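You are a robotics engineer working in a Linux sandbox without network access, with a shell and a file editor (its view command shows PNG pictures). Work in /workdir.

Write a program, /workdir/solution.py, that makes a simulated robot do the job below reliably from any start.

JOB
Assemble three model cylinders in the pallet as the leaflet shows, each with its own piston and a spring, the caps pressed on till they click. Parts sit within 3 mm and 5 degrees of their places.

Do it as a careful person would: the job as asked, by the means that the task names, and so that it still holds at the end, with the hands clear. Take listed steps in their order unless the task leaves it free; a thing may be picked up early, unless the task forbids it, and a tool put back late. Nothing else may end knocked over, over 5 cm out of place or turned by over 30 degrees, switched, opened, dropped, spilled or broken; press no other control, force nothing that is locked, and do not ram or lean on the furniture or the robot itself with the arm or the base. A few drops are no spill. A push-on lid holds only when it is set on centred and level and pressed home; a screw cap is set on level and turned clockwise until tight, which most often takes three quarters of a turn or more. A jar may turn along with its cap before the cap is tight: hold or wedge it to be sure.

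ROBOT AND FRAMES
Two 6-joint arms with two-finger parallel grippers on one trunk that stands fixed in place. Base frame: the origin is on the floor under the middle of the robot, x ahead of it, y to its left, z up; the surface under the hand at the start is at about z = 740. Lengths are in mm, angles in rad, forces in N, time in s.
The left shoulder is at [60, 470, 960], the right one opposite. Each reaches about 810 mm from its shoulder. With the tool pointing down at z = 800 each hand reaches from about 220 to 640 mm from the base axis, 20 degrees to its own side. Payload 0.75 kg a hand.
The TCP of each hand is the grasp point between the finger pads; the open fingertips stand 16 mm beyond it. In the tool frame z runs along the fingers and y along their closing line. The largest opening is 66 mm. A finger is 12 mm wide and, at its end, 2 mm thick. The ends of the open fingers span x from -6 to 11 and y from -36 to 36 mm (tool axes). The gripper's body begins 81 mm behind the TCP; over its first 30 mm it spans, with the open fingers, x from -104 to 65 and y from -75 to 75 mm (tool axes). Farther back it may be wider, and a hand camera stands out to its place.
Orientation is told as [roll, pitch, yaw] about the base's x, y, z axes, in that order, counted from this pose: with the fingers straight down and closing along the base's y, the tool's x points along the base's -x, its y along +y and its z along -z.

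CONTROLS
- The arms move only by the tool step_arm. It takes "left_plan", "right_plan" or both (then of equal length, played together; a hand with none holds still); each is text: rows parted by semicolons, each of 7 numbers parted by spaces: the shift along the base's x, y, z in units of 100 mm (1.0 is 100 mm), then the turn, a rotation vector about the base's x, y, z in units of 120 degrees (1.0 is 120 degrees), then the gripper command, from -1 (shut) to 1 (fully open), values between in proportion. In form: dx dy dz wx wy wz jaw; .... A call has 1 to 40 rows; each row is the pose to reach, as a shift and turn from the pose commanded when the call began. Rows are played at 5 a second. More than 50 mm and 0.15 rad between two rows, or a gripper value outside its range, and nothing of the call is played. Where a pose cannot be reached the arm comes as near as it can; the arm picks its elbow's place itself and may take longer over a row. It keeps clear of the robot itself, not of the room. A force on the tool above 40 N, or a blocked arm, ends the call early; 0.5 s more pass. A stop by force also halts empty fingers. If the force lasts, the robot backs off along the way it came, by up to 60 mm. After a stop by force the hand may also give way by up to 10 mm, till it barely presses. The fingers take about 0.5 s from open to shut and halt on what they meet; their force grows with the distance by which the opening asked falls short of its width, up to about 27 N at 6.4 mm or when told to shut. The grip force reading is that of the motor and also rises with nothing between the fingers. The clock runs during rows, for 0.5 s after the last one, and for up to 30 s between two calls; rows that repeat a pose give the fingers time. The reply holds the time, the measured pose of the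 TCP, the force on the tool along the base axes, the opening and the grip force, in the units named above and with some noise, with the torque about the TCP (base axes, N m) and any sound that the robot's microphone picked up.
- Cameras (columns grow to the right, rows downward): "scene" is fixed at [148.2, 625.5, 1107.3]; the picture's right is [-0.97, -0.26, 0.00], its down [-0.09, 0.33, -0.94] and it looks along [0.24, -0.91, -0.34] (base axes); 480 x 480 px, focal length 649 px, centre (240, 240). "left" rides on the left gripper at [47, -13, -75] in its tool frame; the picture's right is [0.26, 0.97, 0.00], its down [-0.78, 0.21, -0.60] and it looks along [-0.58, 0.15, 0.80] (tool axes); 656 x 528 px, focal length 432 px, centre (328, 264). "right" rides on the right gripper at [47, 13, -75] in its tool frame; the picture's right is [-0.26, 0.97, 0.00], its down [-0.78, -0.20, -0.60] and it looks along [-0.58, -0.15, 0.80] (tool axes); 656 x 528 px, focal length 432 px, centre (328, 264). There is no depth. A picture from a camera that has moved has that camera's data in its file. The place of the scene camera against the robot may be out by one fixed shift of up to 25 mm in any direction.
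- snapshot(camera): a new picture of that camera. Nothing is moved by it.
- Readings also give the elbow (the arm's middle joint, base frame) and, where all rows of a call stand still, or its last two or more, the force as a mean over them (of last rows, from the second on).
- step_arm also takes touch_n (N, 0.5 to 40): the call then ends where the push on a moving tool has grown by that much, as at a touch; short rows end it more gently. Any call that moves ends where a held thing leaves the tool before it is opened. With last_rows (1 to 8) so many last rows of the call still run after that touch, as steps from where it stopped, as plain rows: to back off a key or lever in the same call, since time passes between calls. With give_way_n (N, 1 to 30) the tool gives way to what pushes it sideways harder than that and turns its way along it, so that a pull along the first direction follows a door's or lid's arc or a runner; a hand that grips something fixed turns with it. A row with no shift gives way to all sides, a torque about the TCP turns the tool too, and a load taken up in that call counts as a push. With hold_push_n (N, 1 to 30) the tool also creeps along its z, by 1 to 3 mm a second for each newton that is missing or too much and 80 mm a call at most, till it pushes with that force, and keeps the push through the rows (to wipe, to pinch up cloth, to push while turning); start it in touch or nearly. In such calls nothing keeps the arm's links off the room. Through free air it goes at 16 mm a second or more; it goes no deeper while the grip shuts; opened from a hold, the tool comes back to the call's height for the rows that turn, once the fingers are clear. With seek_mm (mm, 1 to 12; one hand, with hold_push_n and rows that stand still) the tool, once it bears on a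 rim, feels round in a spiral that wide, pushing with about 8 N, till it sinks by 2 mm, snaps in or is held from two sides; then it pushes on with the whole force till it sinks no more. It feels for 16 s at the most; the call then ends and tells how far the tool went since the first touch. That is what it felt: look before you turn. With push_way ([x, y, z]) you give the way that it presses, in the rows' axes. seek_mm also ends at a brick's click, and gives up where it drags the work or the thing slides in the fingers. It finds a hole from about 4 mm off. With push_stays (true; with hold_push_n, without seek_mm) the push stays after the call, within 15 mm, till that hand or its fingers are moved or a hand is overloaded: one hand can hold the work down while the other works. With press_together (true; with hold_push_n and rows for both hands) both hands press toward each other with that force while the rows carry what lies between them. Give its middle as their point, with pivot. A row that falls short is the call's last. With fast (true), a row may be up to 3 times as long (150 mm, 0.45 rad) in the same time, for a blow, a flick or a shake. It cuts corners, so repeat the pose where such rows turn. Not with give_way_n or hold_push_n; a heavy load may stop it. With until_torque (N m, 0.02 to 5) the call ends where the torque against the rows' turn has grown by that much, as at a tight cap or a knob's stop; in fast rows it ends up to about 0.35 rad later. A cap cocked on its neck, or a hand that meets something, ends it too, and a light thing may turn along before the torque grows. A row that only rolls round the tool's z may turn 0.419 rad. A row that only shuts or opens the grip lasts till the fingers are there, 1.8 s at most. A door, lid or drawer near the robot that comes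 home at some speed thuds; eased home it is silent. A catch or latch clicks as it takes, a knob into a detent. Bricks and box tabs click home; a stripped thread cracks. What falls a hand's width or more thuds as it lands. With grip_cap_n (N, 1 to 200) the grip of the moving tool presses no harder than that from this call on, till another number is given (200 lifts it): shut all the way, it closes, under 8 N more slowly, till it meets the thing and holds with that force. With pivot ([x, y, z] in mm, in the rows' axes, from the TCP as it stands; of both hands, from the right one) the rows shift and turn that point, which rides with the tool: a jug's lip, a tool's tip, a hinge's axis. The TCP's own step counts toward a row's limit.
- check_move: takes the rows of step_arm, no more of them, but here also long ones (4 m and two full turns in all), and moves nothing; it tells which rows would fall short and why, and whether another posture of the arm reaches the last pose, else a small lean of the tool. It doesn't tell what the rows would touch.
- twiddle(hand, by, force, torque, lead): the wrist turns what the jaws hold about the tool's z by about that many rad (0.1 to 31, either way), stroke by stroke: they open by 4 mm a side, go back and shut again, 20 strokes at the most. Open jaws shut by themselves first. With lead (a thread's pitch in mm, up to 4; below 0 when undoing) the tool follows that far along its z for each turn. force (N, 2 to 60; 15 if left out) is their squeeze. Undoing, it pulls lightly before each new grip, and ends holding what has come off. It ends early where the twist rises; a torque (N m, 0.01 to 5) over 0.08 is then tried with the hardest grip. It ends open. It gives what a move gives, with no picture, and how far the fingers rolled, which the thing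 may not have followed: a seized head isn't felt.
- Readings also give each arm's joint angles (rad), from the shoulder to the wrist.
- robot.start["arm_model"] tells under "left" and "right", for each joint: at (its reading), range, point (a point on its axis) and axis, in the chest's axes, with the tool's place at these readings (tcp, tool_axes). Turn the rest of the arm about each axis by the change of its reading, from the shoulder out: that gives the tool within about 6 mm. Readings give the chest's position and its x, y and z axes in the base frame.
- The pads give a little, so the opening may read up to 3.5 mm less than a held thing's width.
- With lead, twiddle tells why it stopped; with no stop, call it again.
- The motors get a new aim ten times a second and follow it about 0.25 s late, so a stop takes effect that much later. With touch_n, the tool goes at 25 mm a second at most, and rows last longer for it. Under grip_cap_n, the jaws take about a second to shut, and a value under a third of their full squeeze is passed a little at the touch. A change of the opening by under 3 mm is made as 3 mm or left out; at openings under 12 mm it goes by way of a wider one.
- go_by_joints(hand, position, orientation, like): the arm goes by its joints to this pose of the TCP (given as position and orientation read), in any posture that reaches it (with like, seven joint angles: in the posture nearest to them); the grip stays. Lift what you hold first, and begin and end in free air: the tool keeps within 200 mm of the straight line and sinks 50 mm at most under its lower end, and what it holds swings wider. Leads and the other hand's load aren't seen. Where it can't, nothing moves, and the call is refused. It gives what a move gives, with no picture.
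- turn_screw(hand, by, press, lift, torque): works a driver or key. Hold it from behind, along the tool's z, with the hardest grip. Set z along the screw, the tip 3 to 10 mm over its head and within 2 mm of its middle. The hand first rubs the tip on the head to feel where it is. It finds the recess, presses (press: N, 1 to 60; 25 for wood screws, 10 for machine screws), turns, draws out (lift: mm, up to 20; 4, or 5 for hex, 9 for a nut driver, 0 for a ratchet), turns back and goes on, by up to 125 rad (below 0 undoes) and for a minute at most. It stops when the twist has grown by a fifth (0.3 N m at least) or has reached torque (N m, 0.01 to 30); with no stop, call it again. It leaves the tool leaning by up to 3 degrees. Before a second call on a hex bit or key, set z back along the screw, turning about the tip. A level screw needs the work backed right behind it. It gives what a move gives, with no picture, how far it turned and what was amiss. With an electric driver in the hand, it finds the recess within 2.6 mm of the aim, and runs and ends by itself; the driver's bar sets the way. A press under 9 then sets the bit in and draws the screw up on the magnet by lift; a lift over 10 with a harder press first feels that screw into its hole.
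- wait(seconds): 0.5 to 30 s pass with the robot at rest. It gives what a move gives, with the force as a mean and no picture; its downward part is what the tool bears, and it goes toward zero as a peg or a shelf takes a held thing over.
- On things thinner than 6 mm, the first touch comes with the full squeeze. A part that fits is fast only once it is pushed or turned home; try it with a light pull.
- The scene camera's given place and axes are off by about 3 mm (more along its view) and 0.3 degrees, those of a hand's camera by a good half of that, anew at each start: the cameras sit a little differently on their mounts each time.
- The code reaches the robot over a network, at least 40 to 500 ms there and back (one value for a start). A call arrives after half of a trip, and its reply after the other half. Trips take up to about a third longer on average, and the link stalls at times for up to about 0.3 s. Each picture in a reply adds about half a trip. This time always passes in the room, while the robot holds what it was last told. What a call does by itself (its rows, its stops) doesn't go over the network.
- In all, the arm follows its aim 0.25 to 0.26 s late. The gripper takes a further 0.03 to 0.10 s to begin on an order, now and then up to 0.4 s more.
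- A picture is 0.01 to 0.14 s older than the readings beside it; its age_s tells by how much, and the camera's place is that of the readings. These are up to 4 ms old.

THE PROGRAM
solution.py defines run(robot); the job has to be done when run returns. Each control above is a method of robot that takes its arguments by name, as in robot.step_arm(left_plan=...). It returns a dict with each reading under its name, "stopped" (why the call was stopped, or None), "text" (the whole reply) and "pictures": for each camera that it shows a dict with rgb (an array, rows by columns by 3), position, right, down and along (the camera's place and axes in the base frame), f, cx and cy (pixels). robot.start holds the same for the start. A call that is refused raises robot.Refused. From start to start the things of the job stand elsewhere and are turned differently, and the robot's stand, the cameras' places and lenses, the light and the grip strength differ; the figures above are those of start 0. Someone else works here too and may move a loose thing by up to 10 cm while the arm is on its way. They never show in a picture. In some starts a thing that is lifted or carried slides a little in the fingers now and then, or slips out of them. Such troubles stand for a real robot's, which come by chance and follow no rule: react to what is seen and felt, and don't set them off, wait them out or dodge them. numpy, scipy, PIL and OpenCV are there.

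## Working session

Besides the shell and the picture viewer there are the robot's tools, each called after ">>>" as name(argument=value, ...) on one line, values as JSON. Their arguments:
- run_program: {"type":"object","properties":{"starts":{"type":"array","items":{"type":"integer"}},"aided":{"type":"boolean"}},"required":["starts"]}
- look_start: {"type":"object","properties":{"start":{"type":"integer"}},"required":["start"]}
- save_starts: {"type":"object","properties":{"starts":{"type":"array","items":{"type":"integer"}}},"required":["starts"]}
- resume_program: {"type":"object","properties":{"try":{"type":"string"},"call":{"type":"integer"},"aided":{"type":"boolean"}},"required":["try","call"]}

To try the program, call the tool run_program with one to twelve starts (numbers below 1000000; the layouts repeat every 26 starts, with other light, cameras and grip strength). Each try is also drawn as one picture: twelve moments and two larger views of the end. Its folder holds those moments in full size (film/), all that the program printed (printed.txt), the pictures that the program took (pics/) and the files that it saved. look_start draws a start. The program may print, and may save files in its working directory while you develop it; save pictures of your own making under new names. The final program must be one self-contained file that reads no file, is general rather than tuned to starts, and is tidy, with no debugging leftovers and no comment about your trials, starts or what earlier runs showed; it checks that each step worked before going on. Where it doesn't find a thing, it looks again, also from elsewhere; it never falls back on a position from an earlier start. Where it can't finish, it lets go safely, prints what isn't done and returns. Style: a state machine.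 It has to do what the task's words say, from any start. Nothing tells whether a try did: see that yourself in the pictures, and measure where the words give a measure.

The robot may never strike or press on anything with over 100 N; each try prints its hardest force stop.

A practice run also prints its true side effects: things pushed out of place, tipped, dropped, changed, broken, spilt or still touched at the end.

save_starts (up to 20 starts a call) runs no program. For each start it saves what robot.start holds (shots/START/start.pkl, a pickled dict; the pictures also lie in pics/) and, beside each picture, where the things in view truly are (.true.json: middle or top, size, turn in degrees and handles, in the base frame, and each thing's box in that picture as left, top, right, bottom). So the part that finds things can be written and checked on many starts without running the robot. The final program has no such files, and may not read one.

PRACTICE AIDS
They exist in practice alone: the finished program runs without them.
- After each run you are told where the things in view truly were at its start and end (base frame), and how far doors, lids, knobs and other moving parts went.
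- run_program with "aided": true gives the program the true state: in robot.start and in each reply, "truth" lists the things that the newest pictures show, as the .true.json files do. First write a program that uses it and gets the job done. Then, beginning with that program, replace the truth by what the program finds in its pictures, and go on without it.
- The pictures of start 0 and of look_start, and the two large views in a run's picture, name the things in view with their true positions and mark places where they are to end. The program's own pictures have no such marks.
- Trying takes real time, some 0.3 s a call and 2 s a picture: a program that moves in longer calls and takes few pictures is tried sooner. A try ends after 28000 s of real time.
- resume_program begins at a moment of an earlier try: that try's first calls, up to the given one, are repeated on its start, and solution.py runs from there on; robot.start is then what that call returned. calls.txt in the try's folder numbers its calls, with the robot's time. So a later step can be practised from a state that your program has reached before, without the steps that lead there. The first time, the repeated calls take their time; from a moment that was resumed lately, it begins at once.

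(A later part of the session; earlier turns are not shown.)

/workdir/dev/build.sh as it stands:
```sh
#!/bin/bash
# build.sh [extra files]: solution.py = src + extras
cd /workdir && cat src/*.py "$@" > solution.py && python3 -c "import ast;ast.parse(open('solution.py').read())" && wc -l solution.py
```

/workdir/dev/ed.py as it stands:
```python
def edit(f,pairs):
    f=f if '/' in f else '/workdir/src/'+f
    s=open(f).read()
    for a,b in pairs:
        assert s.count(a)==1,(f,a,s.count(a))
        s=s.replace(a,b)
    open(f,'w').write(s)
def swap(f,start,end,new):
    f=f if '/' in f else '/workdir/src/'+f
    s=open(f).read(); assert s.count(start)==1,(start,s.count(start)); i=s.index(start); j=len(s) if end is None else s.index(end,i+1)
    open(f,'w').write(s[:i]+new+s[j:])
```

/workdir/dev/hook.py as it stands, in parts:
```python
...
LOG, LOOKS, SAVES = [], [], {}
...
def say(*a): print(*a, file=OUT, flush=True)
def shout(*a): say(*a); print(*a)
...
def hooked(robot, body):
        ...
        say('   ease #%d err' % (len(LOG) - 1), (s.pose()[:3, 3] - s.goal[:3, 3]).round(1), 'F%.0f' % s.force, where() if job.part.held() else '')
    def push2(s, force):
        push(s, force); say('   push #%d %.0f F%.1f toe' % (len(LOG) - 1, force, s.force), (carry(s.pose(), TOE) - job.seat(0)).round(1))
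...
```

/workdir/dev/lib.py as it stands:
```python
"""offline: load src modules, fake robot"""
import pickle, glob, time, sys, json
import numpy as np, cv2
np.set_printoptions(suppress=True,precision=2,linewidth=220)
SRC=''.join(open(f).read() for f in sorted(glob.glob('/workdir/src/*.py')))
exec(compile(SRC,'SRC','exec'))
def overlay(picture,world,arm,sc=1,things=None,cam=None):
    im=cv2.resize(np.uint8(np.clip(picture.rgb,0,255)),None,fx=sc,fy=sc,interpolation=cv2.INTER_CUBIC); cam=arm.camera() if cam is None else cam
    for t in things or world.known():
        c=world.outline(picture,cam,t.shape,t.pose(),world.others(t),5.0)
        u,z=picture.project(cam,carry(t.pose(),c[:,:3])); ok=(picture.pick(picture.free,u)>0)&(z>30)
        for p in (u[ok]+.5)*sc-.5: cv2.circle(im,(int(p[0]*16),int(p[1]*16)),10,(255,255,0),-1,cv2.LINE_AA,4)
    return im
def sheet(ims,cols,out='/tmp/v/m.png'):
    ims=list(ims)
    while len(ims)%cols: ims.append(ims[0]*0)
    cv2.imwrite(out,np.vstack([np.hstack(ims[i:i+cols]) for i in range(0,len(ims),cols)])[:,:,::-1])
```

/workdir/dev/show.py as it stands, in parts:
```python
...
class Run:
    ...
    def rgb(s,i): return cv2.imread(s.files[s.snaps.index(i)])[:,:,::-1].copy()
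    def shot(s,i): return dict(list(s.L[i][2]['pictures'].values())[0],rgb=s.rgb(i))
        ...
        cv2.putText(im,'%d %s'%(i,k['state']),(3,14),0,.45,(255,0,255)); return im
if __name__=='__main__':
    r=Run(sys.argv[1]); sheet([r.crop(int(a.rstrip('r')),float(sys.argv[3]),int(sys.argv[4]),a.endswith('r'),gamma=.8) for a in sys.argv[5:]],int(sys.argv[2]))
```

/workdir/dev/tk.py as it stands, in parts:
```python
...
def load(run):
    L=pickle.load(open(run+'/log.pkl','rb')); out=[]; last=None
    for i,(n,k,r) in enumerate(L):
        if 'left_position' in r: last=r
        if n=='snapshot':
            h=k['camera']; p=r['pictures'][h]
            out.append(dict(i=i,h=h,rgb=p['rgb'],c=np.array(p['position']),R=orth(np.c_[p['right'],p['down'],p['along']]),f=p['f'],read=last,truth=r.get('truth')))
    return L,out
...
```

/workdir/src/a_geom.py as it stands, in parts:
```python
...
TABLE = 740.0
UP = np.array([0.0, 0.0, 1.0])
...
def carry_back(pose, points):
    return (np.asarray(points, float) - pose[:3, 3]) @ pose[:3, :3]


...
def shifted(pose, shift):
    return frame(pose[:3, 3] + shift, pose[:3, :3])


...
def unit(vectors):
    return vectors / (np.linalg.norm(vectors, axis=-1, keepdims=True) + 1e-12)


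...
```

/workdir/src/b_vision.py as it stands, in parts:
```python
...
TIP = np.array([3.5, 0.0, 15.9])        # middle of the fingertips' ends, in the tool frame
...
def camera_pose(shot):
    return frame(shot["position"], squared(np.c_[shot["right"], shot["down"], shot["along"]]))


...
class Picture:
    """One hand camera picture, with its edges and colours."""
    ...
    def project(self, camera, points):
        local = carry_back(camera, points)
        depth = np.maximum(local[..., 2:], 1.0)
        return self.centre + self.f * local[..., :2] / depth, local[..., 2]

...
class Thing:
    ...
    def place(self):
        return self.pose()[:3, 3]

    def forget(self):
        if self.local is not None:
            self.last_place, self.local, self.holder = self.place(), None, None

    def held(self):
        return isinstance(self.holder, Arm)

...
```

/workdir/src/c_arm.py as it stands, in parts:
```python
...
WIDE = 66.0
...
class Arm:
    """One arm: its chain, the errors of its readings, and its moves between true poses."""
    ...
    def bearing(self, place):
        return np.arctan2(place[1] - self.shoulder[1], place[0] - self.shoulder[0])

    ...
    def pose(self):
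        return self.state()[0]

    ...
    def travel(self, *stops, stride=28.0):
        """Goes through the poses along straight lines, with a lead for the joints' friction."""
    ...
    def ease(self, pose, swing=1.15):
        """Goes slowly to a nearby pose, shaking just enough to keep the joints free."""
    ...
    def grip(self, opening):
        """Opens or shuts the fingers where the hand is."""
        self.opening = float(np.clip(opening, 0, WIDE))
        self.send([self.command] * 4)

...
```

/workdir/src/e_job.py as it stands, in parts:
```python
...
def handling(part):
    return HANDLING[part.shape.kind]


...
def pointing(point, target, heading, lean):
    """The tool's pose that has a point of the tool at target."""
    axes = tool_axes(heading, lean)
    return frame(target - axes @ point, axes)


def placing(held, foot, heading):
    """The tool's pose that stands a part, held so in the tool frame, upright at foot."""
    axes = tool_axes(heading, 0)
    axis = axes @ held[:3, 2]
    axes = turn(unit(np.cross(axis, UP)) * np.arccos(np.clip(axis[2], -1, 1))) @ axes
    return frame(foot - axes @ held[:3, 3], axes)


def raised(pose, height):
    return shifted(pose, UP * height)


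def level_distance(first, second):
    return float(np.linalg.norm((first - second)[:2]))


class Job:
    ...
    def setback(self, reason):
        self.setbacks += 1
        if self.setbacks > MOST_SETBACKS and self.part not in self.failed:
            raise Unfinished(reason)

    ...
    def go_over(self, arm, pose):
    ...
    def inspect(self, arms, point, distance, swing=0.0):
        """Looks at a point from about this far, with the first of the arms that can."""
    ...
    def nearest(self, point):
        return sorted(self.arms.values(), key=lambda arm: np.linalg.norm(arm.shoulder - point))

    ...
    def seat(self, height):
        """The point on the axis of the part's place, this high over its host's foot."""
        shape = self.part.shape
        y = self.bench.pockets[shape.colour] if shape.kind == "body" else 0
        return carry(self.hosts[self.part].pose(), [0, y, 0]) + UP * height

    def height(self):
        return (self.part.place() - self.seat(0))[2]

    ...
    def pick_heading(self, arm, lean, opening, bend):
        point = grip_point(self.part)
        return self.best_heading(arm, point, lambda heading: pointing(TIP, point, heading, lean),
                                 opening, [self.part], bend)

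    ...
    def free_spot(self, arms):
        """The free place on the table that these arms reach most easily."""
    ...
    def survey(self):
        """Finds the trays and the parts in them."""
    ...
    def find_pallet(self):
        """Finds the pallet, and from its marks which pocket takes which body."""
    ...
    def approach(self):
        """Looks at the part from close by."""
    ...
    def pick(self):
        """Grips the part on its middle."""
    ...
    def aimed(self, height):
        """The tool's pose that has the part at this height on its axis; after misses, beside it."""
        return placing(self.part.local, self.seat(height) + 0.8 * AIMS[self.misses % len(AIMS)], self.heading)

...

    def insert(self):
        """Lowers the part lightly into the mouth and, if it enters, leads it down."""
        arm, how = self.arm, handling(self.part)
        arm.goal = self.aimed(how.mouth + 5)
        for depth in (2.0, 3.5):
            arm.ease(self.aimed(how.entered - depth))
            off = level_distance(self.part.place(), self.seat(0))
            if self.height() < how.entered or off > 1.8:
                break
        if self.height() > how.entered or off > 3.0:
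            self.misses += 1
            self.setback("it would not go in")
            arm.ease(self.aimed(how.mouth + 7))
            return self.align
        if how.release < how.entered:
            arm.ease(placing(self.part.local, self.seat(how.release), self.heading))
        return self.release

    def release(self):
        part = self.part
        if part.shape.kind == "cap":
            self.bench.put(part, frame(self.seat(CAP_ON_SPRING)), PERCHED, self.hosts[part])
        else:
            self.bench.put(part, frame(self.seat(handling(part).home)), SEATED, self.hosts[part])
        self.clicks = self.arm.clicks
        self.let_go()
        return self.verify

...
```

```bash
cd /workdir && mkdir -p /tmp/v && python3 dev/show.py 012_start10 3 45 420 549r 562r 564r 549 562 564 && python3 - <<'E'
import pickle
L=pickle.load(open('/workdir/runs/012_start10/log.pkl','rb'))
for i in (549,557,562,564):
    print(i,[ (t) for t in L[i][2].get('truth',[]) if 'cap' in str(t.get('name'))])
E
```

```text
549 [{'name': 'cylinder cap', 'centre': [478.0, 25.0, 781.0], 'size': [40.0, 40.0, 9.0], 'yaw': 101.0, 'tilt': 0, 'foot_top_z': [777.0, 785.0]}, {'name': 'cylinder cap', 'centre': [504.0, -340.0, 759.0], 'size': [40.0, 40.0, 9.0], 'yaw': 90.0, 'tilt': 0, 'foot_top_z': [755.0, 764.0]}, {'name': 'cylinder cap', 'centre': [504.0, -230.0, 759.0], 'size': [40.0, 40.0, 9.0], 'yaw': 90.0, 'tilt': 0, 'foot_top_z': [755.0, 764.0]}]
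557 [{'name': 'cylinder cap', 'centre': [478.0, 25.0, 781.0], 'size': [40.0, 40.0, 9.0], 'yaw': 101.0, 'tilt': 0, 'foot_top_z': [777.0, 785.0]}, {'name': 'cylinder cap', 'centre': [504.0, -341.0, 759.0], 'size': [40.0, 40.0, 9.0], 'yaw': 90.0, 'tilt': 0, 'foot_top_z': [755.0, 764.0]}, {'name': 'cylinder cap', 'centre': [504.0, -230.0, 783.0], 'size': [40.0, 40.0, 9.0], 'yaw': 90.0, 'tilt': 2, 'foot_top_z': [778.0, 788.0]}]
562 [{'name': 'cylinder cap', 'centre': [478.0, 25.0, 781.0], 'size': [40.0, 40.0, 9.0], 'yaw': 101.0, 'tilt': 0, 'foot_top_z': [777.0, 785.0]}, {'name': 'cylinder cap', 'centre': [504.0, -341.0, 759.0], 'size': [40.0, 40.0, 9.0], 'yaw': 90.0, 'tilt': 0, 'foot_top_z': [755.0, 764.0]}, {'name': 'cylinder cap', 'centre': [491.0, -243.0, 756.0], 'size': [40.0, 40.0, 9.0], 'yaw': 95.0, 'tilt': 32, 'foot_top_z': [738.0, 775.0]}]
564 [{'name': 'cylinder cap', 'centre': [478.0, 25.0, 781.0], 'size': [40.0, 40.0, 9.0], 'yaw': 101.0, 'tilt': 0, 'foot_top_z': [777.0, 785.0]}, {'name': 'cylinder cap', 'centre': [504.0, -341.0, 759.0], 'size': [40.0, 40.0, 9.0], 'yaw': 90.0, 'tilt': 0, 'foot_top_z': [755.0, 764.0]}, {'name': 'cylinder cap', 'centre': [491.0, -243.0, 756.0], 'size': [40.0, 40.0, 9.0], 'yaw': 95.0, 'tilt': 32, 'foot_top_z': [738.0, 775.0]}]
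```

View /tmp/v/m.png

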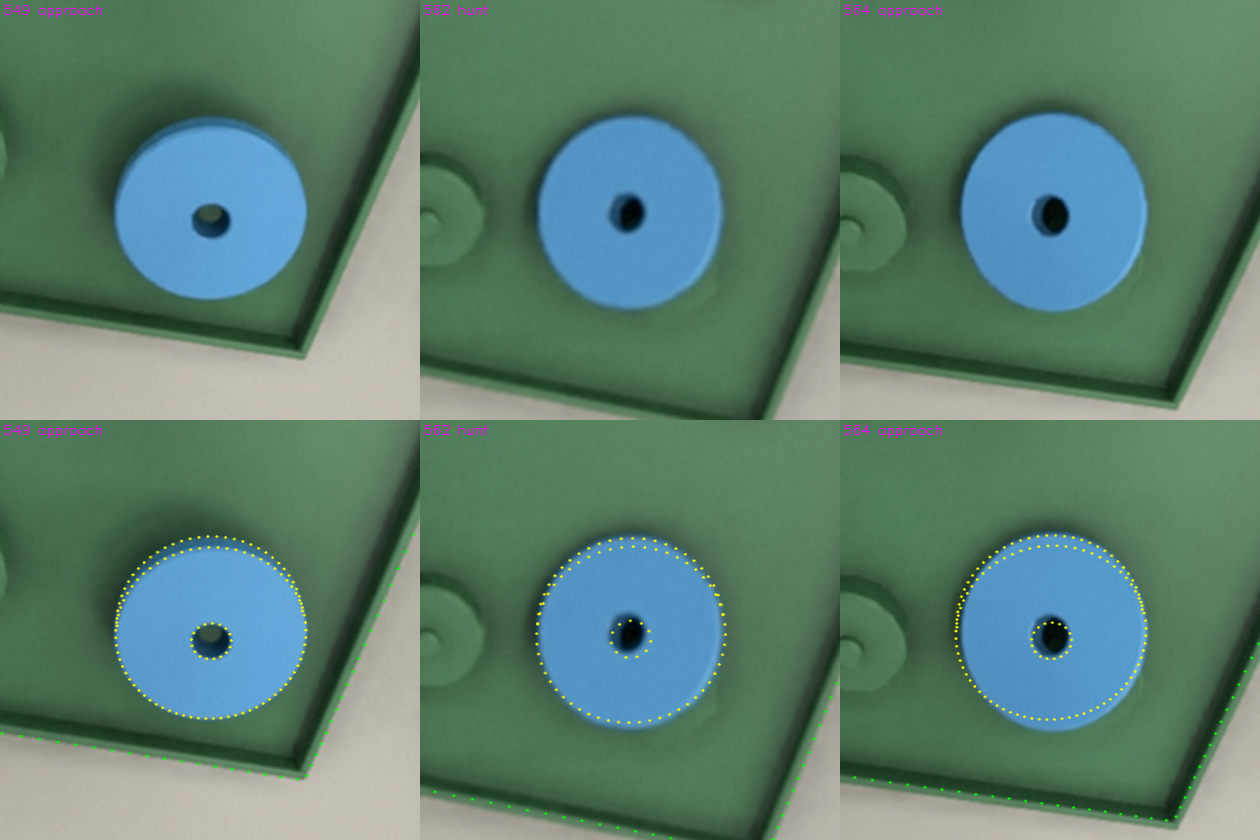

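```bash
cd /workdir && for r in 10 14 21; do echo == $r; grep -B3 'would not go in' runs/012_start$r/log.txt | grep -E 'ease|SETBACK' | sed 's/SETBACK #[0-9]* insert/ /; s/: it would not go in//' | awk '/ease/{printf "%s | ", substr($0, index($0,"off")); next}{print}' | cut -c1-150; done
```

```text
== 10
off[ 0.1 -1.5 24.1] sl0.4 | off[ 0.7 -1.4 22.4] sl0.4 |      black body
off[ 1.  -2.7 24. ] sl0.5 |      piston of the black cylinder
off[ 1.3 -1.8 21.1] sl0.5 |      piston of the black cylinder
off[-0.5 -0.6 21.1] sl0.2 | off[ 0.9 -1.2 20.5] sl0.5 |      piston of the black cylinder
off[ 2.1 -1.  21.5] sl0.6 |      piston of the black cylinder
off[ 0.9  0.3 21.5] sl0.3 | off[ 0.6 -1.8 19.9] sl0.5 |      piston of the black cylinder
off[ 1.9 -3.5 21.6] sl0.8 |      piston of the black cylinder
off[ 2.  -1.5 21.4] sl0.6 |      piston of the black cylinder
== 14
off[ 0.1 -1.6 23.2] sl0.3 | off[ 0.4 -1.1 22.7] sl0.3 |      red body
off[ 2.9  1.9 23.4] sl0.6 |      silver body
off[ 1.  -1.3 21.3] sl0.6 | off[ 1.7 -2.  21.3] sl0.7 |      piston of the red cylinder
off[ 1.4 -1.6 21.3] sl0.4 |      piston of the red cylinder
off[ 0.9 -2.2 21.4] sl0.6 |      piston of the red cylinder
off[ 2.2 -2.9 21.6] sl0.8 |      piston of the red cylinder
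off[ 1.4  2.4 20.7] sl0.8 |      piston of the silver cylinder
off[ 0.9  1.3 20.6] sl0.6 | off[ 1.1  1.6 20.4] sl0.6 |      piston of the silver cylinder
== 21
off[ 2.   0.4 20.1] sl0.5 |      piston of the silver cylinder
off[ 1.7  1.  20.1] sl0.5 |      piston of the silver cylinder
off[ 1.7  0.8 20.1] sl0.7 |      piston of the silver cylinder
off[ 3.5  0.7 20.5] sl0.6 |      piston of the silver cylinder
off[ 1.5  1.1 19.8] sl0.3 |      spring of the black cylinder
off[ 2.6  1.6 19.7] sl0.6 |      spring of the black cylinder
off[ 1.7  0.7 19.4] sl0.4 |      spring of the black cylinder
off[ 3.3  2.  19.7] sl0.7 |      spring of the black cylinder
off[ 2.   1.6 19.7] sl0.4 |      spring of the black cylinder
off[ 3.2  1.1 18.2] sl0.7 |      spring of the silver cylinder
off[ 2.6  0.9 25.4] sl0.4 |      cap of the red cylinder
```

```bash
cd /workdir && python3 - <<'E'
import sys; sys.path.insert(0,'dev')
from ed import *
swap('e_job.py','    def insert(self):','    def release(self):','''    def insert(self):
        """Lowers the part lightly into the mouth, rubs it over the rim if need be, and leads it down."""
        arm, how = self.arm, handling(self.part)
        inward = -unit((self.seat(0) - arm.shoulder) * [1, 1, 0])
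        arm.goal = self.aimed(how.mouth + 5)
        arm.travel(self.aimed(how.entered - 3), stride=1.2)
        for pull in (2.5, 0.0):
            if self.height() > how.entered:
                arm.ease(shifted(self.aimed(how.entered - 2.5), pull * inward), 1.4)
        if self.height() > how.entered or level_distance(self.part.place(), self.seat(0)) > 3.0:
            self.misses += 1
            self.setback("it would not go in")
            arm.travel(self.aimed(how.mouth + 7), stride=5)
            return self.align
        if how.release < how.entered:
            arm.ease(placing(self.part.local, self.seat(how.release), self.heading), 1.3)
        return self.release

''')
edit('/workdir/dev/hook.py',[("    def push2(s, force):","""    travel = Arm.travel
    def travel2(s, *a, **k):
        travel(s, *a, **k)
        if k.get('stride') == 1.2: say('   glide #%d err' % (len(LOG) - 1), (s.pose()[:3, 3] - s.goal[:3, 3]).round(1), 'F%.0f' % s.force, where() if job.part.held() else '')
    Arm.travel = travel2
    def push2(s, force):""")])
E
cat > dev/x4.py <<'E'
def run(robot):
    def body(job, spy):
        job.survey(); job.find_pallet(); b = job.bench
        plan = [(b.caps[0], 0), (b.caps[1], 0), (b.springs[0], 0), (b.springs[1], 0), (b.springs[2], 1), (b.caps[2], 2),
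                (b.pistons[0], 0), (b.pistons[1], 1), (b.pistons[2], 1), (b.bodies[0], 0), (b.bodies[1], 1), (b.bodies[2], 1)]
        for part, how in plan:
            job.part = part; job.setbacks = 0
            if part.local is None: continue
            try:
                arm = job.arm = job.nearest(part.place())[0]; job.lean = np.radians(-22 if how else 10); job.opening = handling(part).width + 12; job.spot = np.zeros(3)
                if job.pick_heading(arm, job.lean, job.opening, 0.5) is None: job.lean = 0.0; say('lean 0')
                if job.pick_heading(arm, job.lean, job.opening, 0.5) is None: continue
                if job.approach() != job.pick or job.pick() != job.lift: continue
                where = part.place()
                arm.travel(raised(arm.goal, 45), stride=10)
                if how:
                    where = job.free_spot([arm]) + [0, 0, 30 + 25 * how] if part in (b.springs[2], b.pistons[1], b.bodies[2], b.caps[2]) else where + [0, 0, 50]
                    job.go_over(arm, pointing(TIP, where + UP * 20, arm.bearing(where) - np.sign(arm.shoulder[1]) * 0.9, np.radians(50 + 8 * (how - 1))))
                arm.grip(WIDE); part.forget(); arm.travel(raised(arm.goal, 40))
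                where = np.r_[where[:2], TABLE]
                for d, s in ((270, 0), (150, 0.6)):
                    job.now = 'drop'; job.inspect([arm], where, d, s)
                shout(part.name, how, len(LOG) - 1, where.round(), [(t['centre'], t['tilt']) for t in LOG[-1][2]['truth'] if part.shape.kind in t['name']])
            except Interrupted as e:
                shout('interrupted', e); part.forget()
        for arm, tray in zip(job.arms.values(), b.trays.values()):
            for p in (tray.place(), (tray.place() + b.pallet.place()) / 2 - [80, 0, 0]):
                for s in (0, -0.7): job.inspect([arm], p, 270, s)
    hooked(robot, body)
E
dev/build.sh dev/hook.py dev/x4.py
```

```text
1744 solution.py
```

>>> run_program(starts=[7,12], aided=true)

```text
start 7: the program ran to its end; ended at 677 s after 219 calls; force stops 0; side effects: none; picture: runs/013_start7/film.png
truly, at the start (base frame, mm): wide-bore body middle [417.0, 102.0, 757.0], turned 95.0 degrees; wide piston middle [346.0, 152.0, 754.0], turned 95.0 degrees; narrow-bore body middle [408.0, 212.0, 757.0], turned 95.0 degrees; narrow piston middle [344.0, 112.0, 754.0], turned -169.0 degrees; return spring middle [338.0, -280.0, 751.0], turned 90.0 degrees; wide-bore body middle [413.0, 157.0, 757.0], turned 95.0 degrees; wide piston middle [341.0, 207.0, 754.0], turned 95.0 degrees; return spring middle [338.0, -313.0, 751.0], turned -29.0 degrees; cylinder cap middle [405.0, -335.0, 759.0], turned 90.0 degrees; cylinder cap middle [405.0, -390.0, 759.0], turned 90.0 degrees; cylinder cap middle [405.0, -280.0, 759.0], turned 90.0 degrees; assembly pallet middle [378.0, -90.0, 752.0], turned -90.0 degrees; upper coils middle [338.0, -280.0, 759.0], slid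 to 0.0 (shut 0.0, open 8.0); upper coils middle [338.0, -313.0, 759.0], slid to 0.0 (shut 0.0, open 8.0); blue parts tray middle [381.0, 155.0, 746.0], turned -85.0 degrees; leaflet middle [645.0, -112.0, 873.0], turned -84.0 degrees
truly, at the end (base frame, mm): wide-bore body middle [417.0, 103.0, 757.0], turned 95.0 degrees; wide piston middle [346.0, 151.0, 754.0], turned 96.0 degrees; return spring middle [343.0, -411.0, 753.0], turned -122.0 degrees; narrow-bore body middle [405.0, 217.0, 765.0], turned 1.0 degrees; narrow piston middle [270.0, 138.0, 746.0], turned 105.0 degrees; return spring middle [294.0, -216.0, 748.0], turned -177.0 degrees; wide-bore body middle [312.0, 53.0, 759.0], turned -91.0 degrees; wide piston middle [340.0, 210.0, 752.0], turned -32.0 degrees; return spring middle [334.0, -314.0, 751.0], turned -28.0 degrees; cylinder cap middle [278.0, -134.0, 744.0], turned 175.0 degrees; cylinder cap middle [368.0, -365.0, 749.0], turned 19.0 degrees; cylinder cap middle [403.0, -280.0, 759.0], turned 89.0 degrees; upper coils middle [334.0, -314.0, 759.0], slid to 0.0 (shut 0.0, open 8.0); upper coils middle [293.0, -208.0, 748.0], slid to -0.0 (shut 0.0, open 8.0); green parts tray middle [371.0, -335.0, 749.0], turned -90.0 degrees; upper coils middle [350.0, -415.0, 753.0], slid to -0.0 (shut 0.0, open 8.0)
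truly, parts that move: upper coils slides from 0 (shut) to 8 (open) mm: 0 at the start, 0 to 0.1 on the way, -0 at the end
cap of the red cylinder 0 38 [ 414. -392.  740.] [([404.0, -335.0, 759.0], 0), ([368.0, -364.0, 749.0], 180), ([404.0, -280.0, 759.0], 0)]
cap of the black cylinder 0 52 [ 411. -281.  740.] [([404.0, -335.0, 759.0], 0), ([368.0, -365.0, 749.0], 180), ([403.0, -280.0, 759.0], 0)]
spring of the red cylinder 0 68 [ 343. -314.  740.] [([337.0, -280.0, 751.0], 0), ([334.0, -313.0, 751.0], 0)]
spring of the black cylinder 0 84 [ 343. -392.  740.] [([344.0, -411.0, 753.0], 90), ([334.0, -313.0, 751.0], 0)]
   !! #94 stopped in row 22 (right hand): the held thing left the tool; the commanded pose is now the measured one None
interrupted stopped in row 22 (right hand): the held thing left the tool; the commanded pose is now the measured one
cap of the silver cylinder 2 109 [ 292. -150.  740.] [([278.0, -134.0, 744.0], 0), ([368.0, -365.0, 749.0], 180), ([403.0, -280.0, 759.0], 0)]
piston of the red cylinder 0 126 [346. 154. 740.] [([346.0, 151.0, 754.0], 0), ([344.0, 112.0, 754.0], 0), ([341.0, 207.0, 754.0], 0)]
piston of the black cylinder 1 140 [292. 110. 740.] [([346.0, 151.0, 754.0], 0), ([270.0, 138.0, 746.0], 104), ([341.0, 207.0, 754.0], 0)]
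piston of the silver cylinder 1 157 [344. 209. 740.] [([346.0, 151.0, 754.0], 0), ([270.0, 138.0, 746.0], 104), ([340.0, 210.0, 752.0], 110)]
red body 0 172 [419. 105. 740.] [([416.0, 103.0, 757.0], 0), ([408.0, 212.0, 757.0], 0), ([413.0, 157.0, 757.0], 0)]
black body 1 189 [410. 216. 740.] [([416.0, 103.0, 757.0], 0), ([405.0, 217.0, 765.0], 90), ([413.0, 157.0, 757.0], 0)]
silver body 1 204 [291.  20. 740.] [([417.0, 103.0, 757.0], 0), ([405.0, 217.0, 765.0], 90), ([312.0, 53.0, 759.0], 157)]
calls 220 t 677 cpu 45

start 12: the program ran to its end; ended at 734 s after 218 calls; force stops 0; side effects: none; picture: runs/013_start12/film.png
truly, at the start (base frame, mm): wide-bore body middle [455.0, 100.0, 757.0], turned 90.0 degrees; wide piston middle [388.0, 155.0, 754.0], turned 90.0 degrees; return spring middle [417.0, -378.0, 751.0], turned -94.0 degrees; narrow-bore body middle [455.0, 210.0, 757.0], turned 90.0 degrees; narrow piston middle [388.0, 100.0, 754.0], turned 90.0 degrees; return spring middle [384.0, -294.0, 751.0], turned -157.0 degrees; wide-bore body middle [455.0, 155.0, 757.0], turned 90.0 degrees; wide piston middle [404.0, 193.0, 754.0], turned -154.0 degrees; return spring middle [401.0, -342.0, 751.0], turned 93.0 degrees; cylinder cap middle [468.0, -338.0, 759.0], turned 93.0 degrees; cylinder cap middle [471.0, -393.0, 759.0], turned 93.0 degrees; cylinder cap middle [465.0, -283.0, 759.0], turned 93.0 degrees; upper coils middle [384.0, -294.0, 759.0], slid to 0.0 (shut 0.0, open 8.0); assembly pallet middle [428.0, -90.0, 752.0], turned -90.0 degrees; upper coils middle [401.0, -342.0, 759.0], slid to 0.0 (shut 0.0, open 8.0); blue parts tray middle [423.0, 155.0, 746.0], turned -90.0 degrees
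truly, at the end (base frame, mm): wide-bore body middle [450.0, 101.0, 757.0], turned 91.0 degrees; wide piston middle [403.0, 160.0, 752.0], turned -143.0 degrees; return spring middle [414.0, -379.0, 751.0], turned -94.0 degrees; narrow-bore body middle [453.0, 214.0, 765.0], turned 5.0 degrees; narrow piston middle [328.0, 299.0, 746.0], turned -34.0 degrees; return spring middle [293.0, -187.0, 746.0], turned -81.0 degrees; wide-bore body middle [309.0, 214.0, 752.0], turned -26.0 degrees; wide piston middle [404.0, 192.0, 754.0], turned -151.0 degrees; return spring middle [399.0, -342.0, 751.0], turned 93.0 degrees; cylinder cap middle [466.0, -339.0, 759.0], turned 93.0 degrees; cylinder cap middle [279.0, -132.0, 744.0], turned 161.0 degrees; cylinder cap middle [433.0, -316.0, 749.0], turned -179.0 degrees; upper coils middle [399.0, -342.0, 759.0], slid to 0.0 (shut 0.0, open 8.0); upper coils middle [293.0, -187.0, 754.0], slid to 0.0 (shut 0.0, open 8.0); upper coils middle [414.0, -379.0, 759.0], slid to 0.0 (shut 0.0, open 8.0); green parts tray middle [435.0, -340.0, 749.0], turned -87.0 degrees
truly, parts that move: upper coils slides from 0 (shut) to 8 (open) mm: 0 at the start, 0 to 0 on the way, 0 at the end
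cap of the red cylinder 0 35 [ 469. -284.  740.] [([468.0, -338.0, 759.0], 0), ([471.0, -393.0, 759.0], 0), ([434.0, -316.0, 749.0], 180)]
cap of the black cylinder 0 49 [ 472. -340.  740.] [([466.0, -339.0, 759.0], 0), ([470.0, -393.0, 759.0], 0), ([433.0, -316.0, 749.0], 180)]
spring of the red cylinder 0 65 [ 404. -343.  740.] [([416.0, -378.0, 751.0], 0), ([384.0, -294.0, 751.0], 0), ([400.0, -342.0, 751.0], 0)]
spring of the black cylinder 0 79 [ 420. -380.  740.] [([414.0, -379.0, 751.0], 0), ([400.0, -342.0, 751.0], 0)]
spring of the silver cylinder 1 94 [ 291. -150.  740.] [([293.0, -187.0, 746.0], 0)]
cap of the silver cylinder 2 109 [ 291. -150.  740.] [([466.0, -339.0, 759.0], 0), ([279.0, -132.0, 744.0], 0), ([433.0, -316.0, 749.0], 180)]
piston of the red cylinder 0 126 [406. 194. 740.] [([388.0, 155.0, 754.0], 0), ([388.0, 100.0, 754.0], 0), ([404.0, 192.0, 754.0], 0)]
piston of the black cylinder 1 139 [291. 150. 740.] [([388.0, 155.0, 754.0], 0), ([328.0, 299.0, 746.0], 104), ([404.0, 192.0, 754.0], 0)]
piston of the silver cylinder 1 155 [391. 156. 740.] [([403.0, 160.0, 752.0], 110), ([328.0, 299.0, 746.0], 104), ([404.0, 192.0, 754.0], 0)]
red body 0 171 [458. 102. 740.] [([451.0, 103.0, 757.0], 0), ([455.0, 210.0, 757.0], 0), ([455.0, 155.0, 757.0], 0)]
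black body 1 186 [457. 212. 740.] [([451.0, 103.0, 757.0], 0), ([453.0, 214.0, 765.0], 90), ([455.0, 155.0, 757.0], 0)]
silver body 1 201 [292. 150. 740.] [([450.0, 101.0, 757.0], 0), ([453.0, 214.0, 765.0], 90), ([309.0, 214.0, 752.0], 180)]
calls 219 t 733 cpu 42
```

```bash
cd /workdir && cat > dev/t22.py <<'E'
import sys; sys.path.insert(0,'/workdir/dev')
from show import *
def crop_at(r,i,c,half,px):
    s=r.shot(i); pic=Picture(s); cam=camera_pose(s)
    if i in r.looks: cam=r.looks[i]['cam']
    c=np.array(c,float); d=carry_back(cam,c)[2]; u=pic.project(cam,c)[0]; z=px/(2*half*pic.f/d); M=np.array([[z,0,px/2-z*u[0]],[0,z,px/2-z*u[1]]])
    im=cv2.warpAffine(np.uint8(255*(r.rgb(i)/255)**.8),M,(px,px),flags=cv2.INTER_CUBIC); cv2.putText(im,'%d d%.0f'%(i,d),(3,14),0,.45,(255,0,255)); return im
if __name__=='__main__':
    r=Run('013_start7'); o=np.array([5,0,-2]); ims=[]
    for i,c in ((38,[368,-364,749]),(84,[344,-411,753]),(140,[270,138,746]),(157,[340,210,752]),(189,[405,217,765]),(204,[312,53,759])):
        ims+=[crop_at(r,i-2,c+o,40,300),crop_at(r,i,c+o,40,300)]
    sheet(ims,4)
E
python3 dev/t22.py; grep -B8 '!! #94' runs/013_start7/log.txt | cut -c1-150
```

```text
   look #82 r n2 gap 65.6 
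   look #84 r n1 gap 65.6 
spring of the black cylinder 0 84 [ 343. -392.  740.] [([344.0, -411.0, 753.0], 90), ([334.0, -313.0, 751.0], 0)]
approach #84 t=247 right lean -22 spot [0. 0. 0.]
   look #86 r n2 gap 65.6 part s0.79 a0.66 host s-1.00 a-1.00 d[-0.6 -0.7  0.   0.  -0. ]
pick #86 t=252 
   look #89 r n2 gap 27.5 part s0.83 a0.54 host s-1.00 a-1.00 d[-0.2 -0.1  0.  -0.  -0. ]
   ease #90 err [ 0.9 -0.6  2.1] F1 
   !! #94 stopped in row 22 (right hand): the held thing left the tool; the commanded pose is now the measured one NoneTraceback (most recent call last):
  File "/workdir/dev/t22.py", line 11, in <module>
    ims+=[crop_at(r,i-2,c+o,40,300),crop_at(r,i,c+o,40,300)]
          ~~~~~~~^^^^^^^^^^^^^^^^^^
  File "/workdir/dev/t22.py", line 4, in crop_at
    s=r.shot(i); pic=Picture(s); cam=camera_pose(s)
  File "/workdir/dev/show.py", line 11, in shot
    def shot(s,i): return dict(list(s.L[i][2]['pictures'].values())[0],rgb=s.rgb(i))
                               ~~~~~~~~~~~~~~~~~~~~~~~~~~~~~~~~~~~~^^^
IndexError: list index out of range
```

View /tmp/v/m.png

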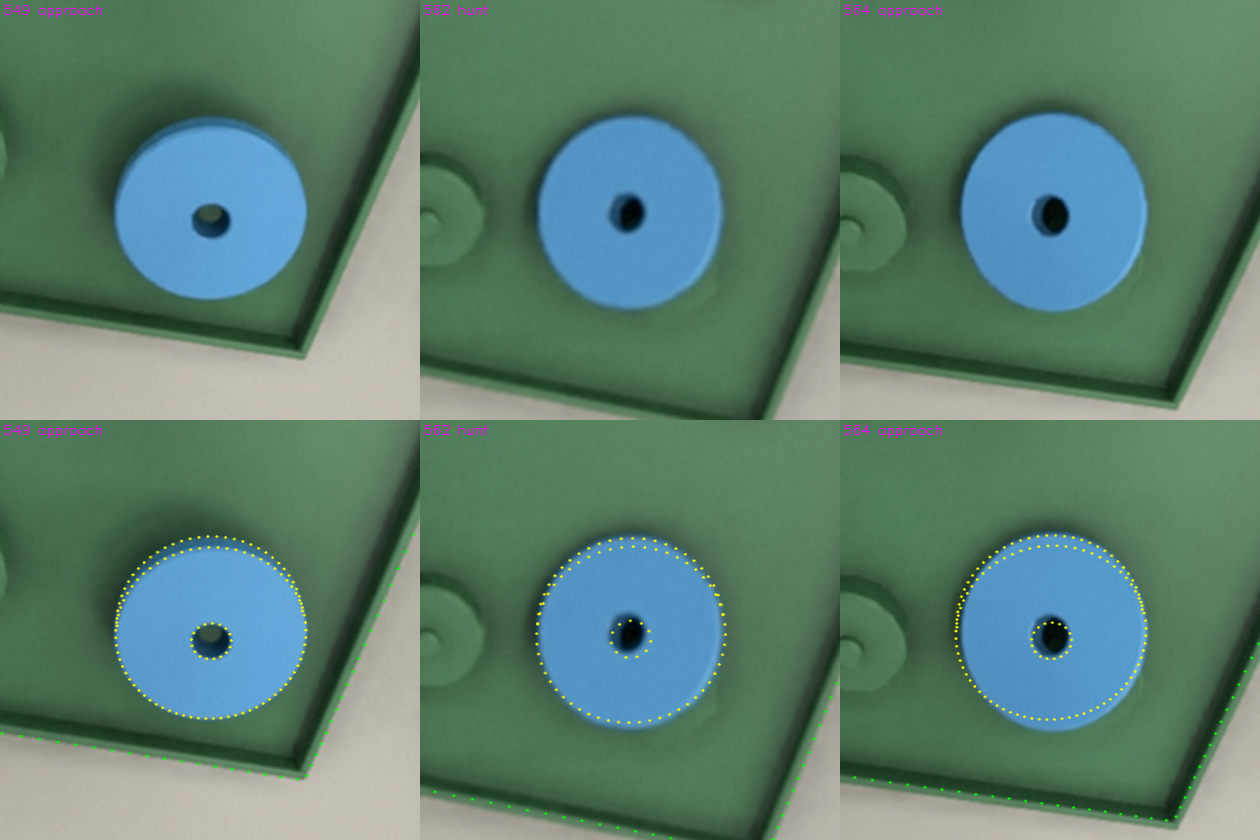

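```bash
cd /workdir && sed -i 's/ims+=\[crop_at(r,i-2,c+o,40,300),crop_at(r,i,c+o,40,300)\]/ims+=[crop_at(r,j,c+o,40,300) for j in [k for k in r.snaps if k<=i][-2:]]/' dev/t22.py && python3 dev/t22.py
```

```text
(no output)
```

View /tmp/v/m.png

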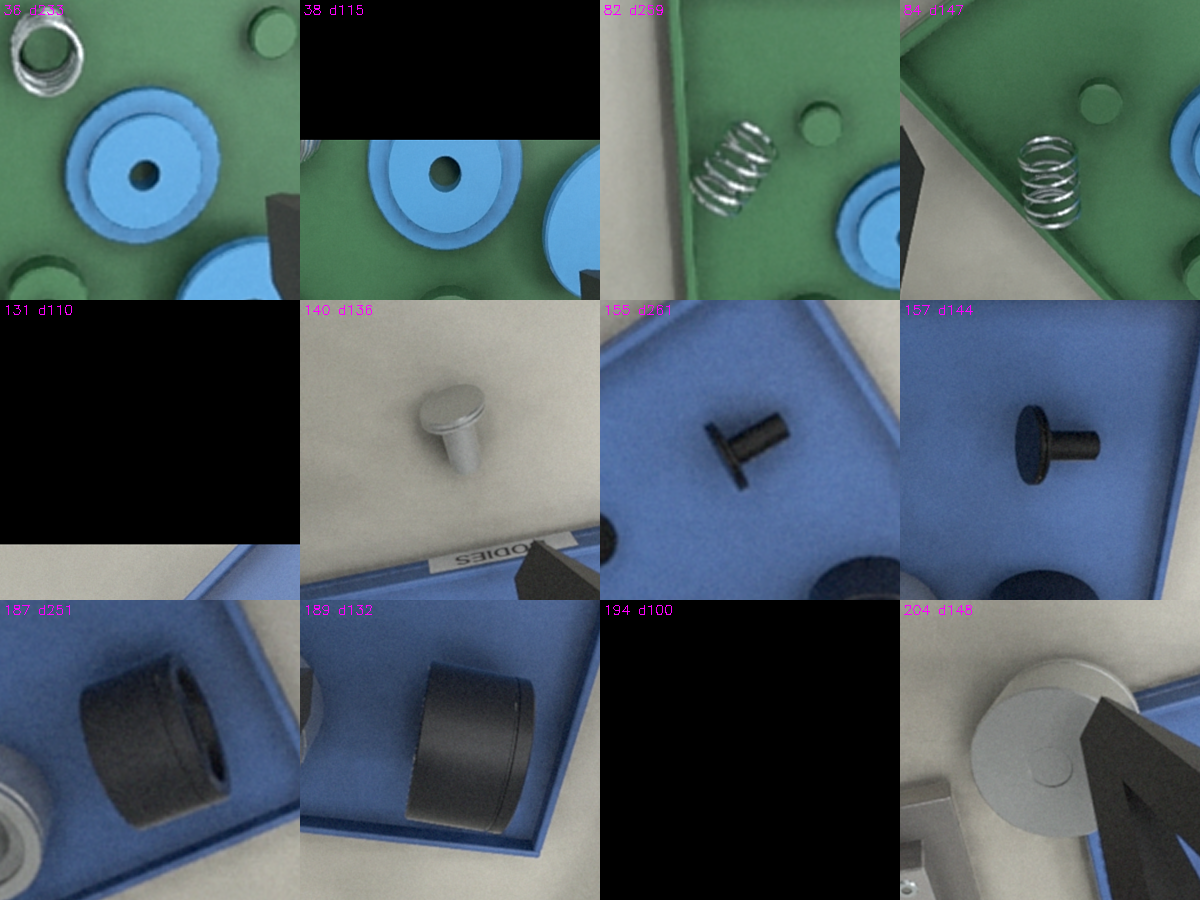

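```bash
cd /workdir && cat > dev/t23.py <<'E'
from t22 import *
r=Run('013_start7'); o=np.array([3,0,-2]); ims=[crop_at(r,84,[345,-412,753],17,400)]
for j in r.snaps[-4:]:
    for t in r.L[j][2]['truth']:
        if t['name']=='return spring' and t['tilt']>45 and len(ims)<6: ims.append(crop_at(r,j,t['centre']+o,22,400)); print(j,t)
sheet(ims,3)
E
python3 dev/t23.py
```

```text
212 {'name': 'return spring', 'centre': [343.0, -411.0, 753.0], 'size': [16.0, 16.0, 12.0], 'yaw': -122.0, 'tilt': 90, 'foot_top_z': [742.0, 764.0]}
212 {'name': 'return spring', 'centre': [294.0, -216.0, 748.0], 'size': [16.0, 16.0, 12.0], 'yaw': -177.0, 'tilt': 90, 'foot_top_z': [737.0, 759.0]}
215 {'name': 'return spring', 'centre': [343.0, -411.0, 753.0], 'size': [16.0, 16.0, 12.0], 'yaw': -122.0, 'tilt': 90, 'foot_top_z': [742.0, 764.0]}
215 {'name': 'return spring', 'centre': [294.0, -216.0, 748.0], 'size': [16.0, 16.0, 12.0], 'yaw': -177.0, 'tilt': 90, 'foot_top_z': [737.0, 759.0]}
217 {'name': 'return spring', 'centre': [343.0, -411.0, 753.0], 'size': [16.0, 16.0, 12.0], 'yaw': -122.0, 'tilt': 90, 'foot_top_z': [742.0, 764.0]}
```

View /tmp/v/m.png

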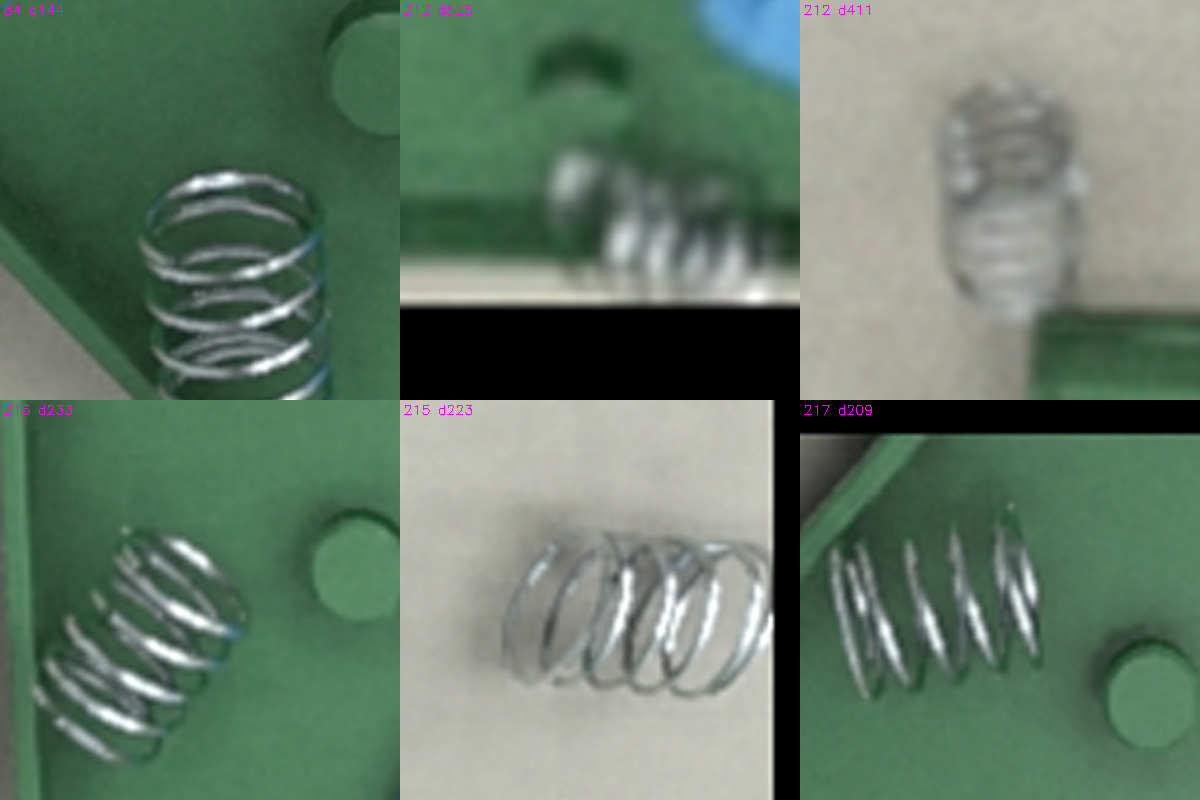

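```bash
cd /workdir && python3 - <<'E'
import glob,json,pickle,collections
import numpy as np
seen=collections.defaultdict(list)
for d in sorted(glob.glob('shots/*'),key=lambda s:int(s.split('/')[-1])):
    T={}
    for f in glob.glob(d+'/pics/*.true.json'):
        j=json.load(open(f)); j=j['things'] if isinstance(j,dict) and 'things' in j else j
        for t in j: T[(t['name'],tuple(t.get('centre',t.get('top',[0]))))]=t
    p=[t for t in T.values() if 'pallet' in t['name']]
    if not p: continue
    c=np.array(p[0]['centre'])
    for t in T.values():
        if not any(w in t['name'] for w in('body','piston','spring','cap','coils','pallet')):
            seen[t['name']].append((list((np.array(t.get('centre',t.get('top')))-[c[0],c[1],0]).astype(int)),t['size'],t['yaw'],t.get('tilt')))
for k,v in seen.items():
    a=np.array([x[0] for x in v]); print(k,len(v),a.min(0),a.max(0),v[0][1],sorted({x[2] for x in v})[::4],{x[3] for x in v})
S=pickle.load(open('shots/0/start.pkl','rb')) if glob.glob('shots/0/start.pkl') else pickle.load(open(glob.glob('shots/*/start.pkl')[0],'rb'))
print(S['arm_model']['left']['range'])
E
```

```text
Traceback (most recent call last):
  File "<stdin>", line 14, in <module>
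KeyError: 'size'
```

View /workdir/runs/013_start12/film.png

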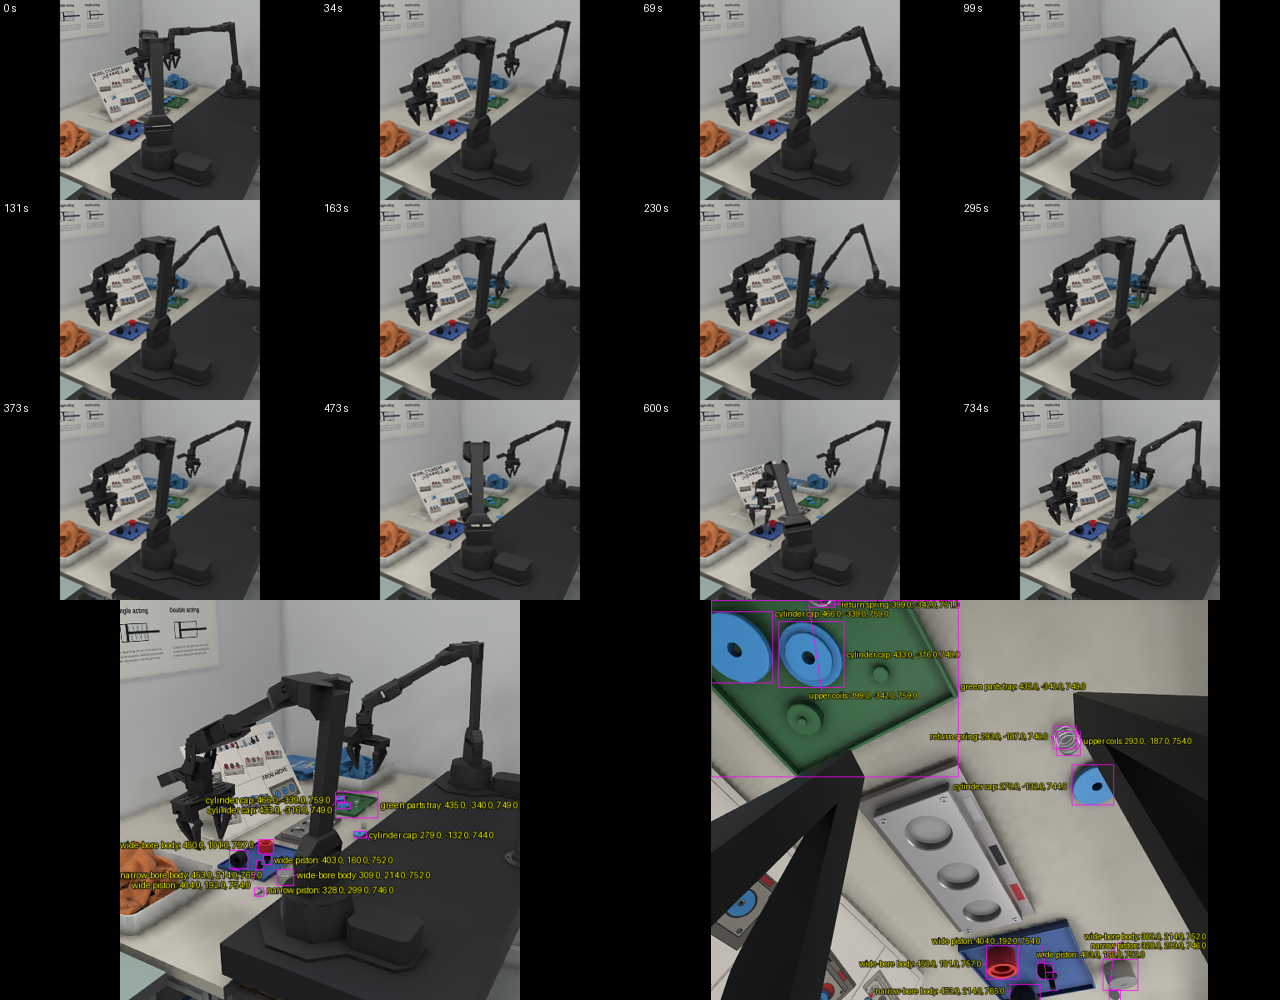

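```bash
cd /workdir && python3 - <<'E'
import glob,json,pickle,collections
import numpy as np
seen=collections.defaultdict(list)
for d in sorted(glob.glob('shots/*'),key=lambda s:int(s.split('/')[-1])):
    T={}
    for f in glob.glob(d+'/pics/*.true.json'):
        j=json.load(open(f)); j=j['things'] if isinstance(j,dict) and 'things' in j else j
        for t in j:
            if 'size' in t and 'centre' in t: T[(t['name'],tuple(t['centre']))]=t
    p=[t for t in T.values() if 'pallet' in t['name']]
    if not p: continue
    c=np.array(p[0]['centre'])
    for t in T.values():
        if not any(w in t['name'] for w in('body','piston','spring','cap','coils','pallet')):
            k=t['name']; v=np.array(t['centre'])-[c[0],c[1],0]
            if abs(v[1])>350: k+=' %+d'%np.sign(v[1]); v[1]+=c[1]
            seen[k].append((list(v.astype(int)),t['size'],t['yaw'],t.get('tilt'),t.get('foot_top_z')))
for k,v in seen.items():
    a=np.array([x[0] for x in v]); print(k,len(v),a.min(0),a.max(0),v[0][1],sorted({x[2] for x in v})[::4],{x[3] for x in v},v[0][4])
S=pickle.load(open(glob.glob('shots/*/start.pkl')[0],'rb'))
print(S['arm_model']['left']['range'])
E
```

```text
leaflet 7 [203 -27 873] [267  22 873] [420.0, 193.0, 265.0] [-97.0, -85.0] {0} [740.0, 1005.0]
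blue parts tray 21 [-14 241 746] [  3 245 746] [185.0, 150.0, 12.0] [-92.0, -88.0] {0} [740.0, 752.0]
green parts tray 6 [ -10 -247  749] [  -5 -245  749] [185.0, 150.0, 19.0] [-90.0] {0} [740.0, 759.0]
shirt basket +1 2 [122 495 765] [122 495 765] [270.0, 225.0, 50.0] [-90.0] {0} [740.0, 790.0]
[[-3.05433, 3.05433], [-1.81514, 1.22173], [0.0, 0.0], [0.03491, 3.10669], [-3.05433, 3.05433], [-1.8326, 2.19911], [-3.05433, 3.05433]]
```

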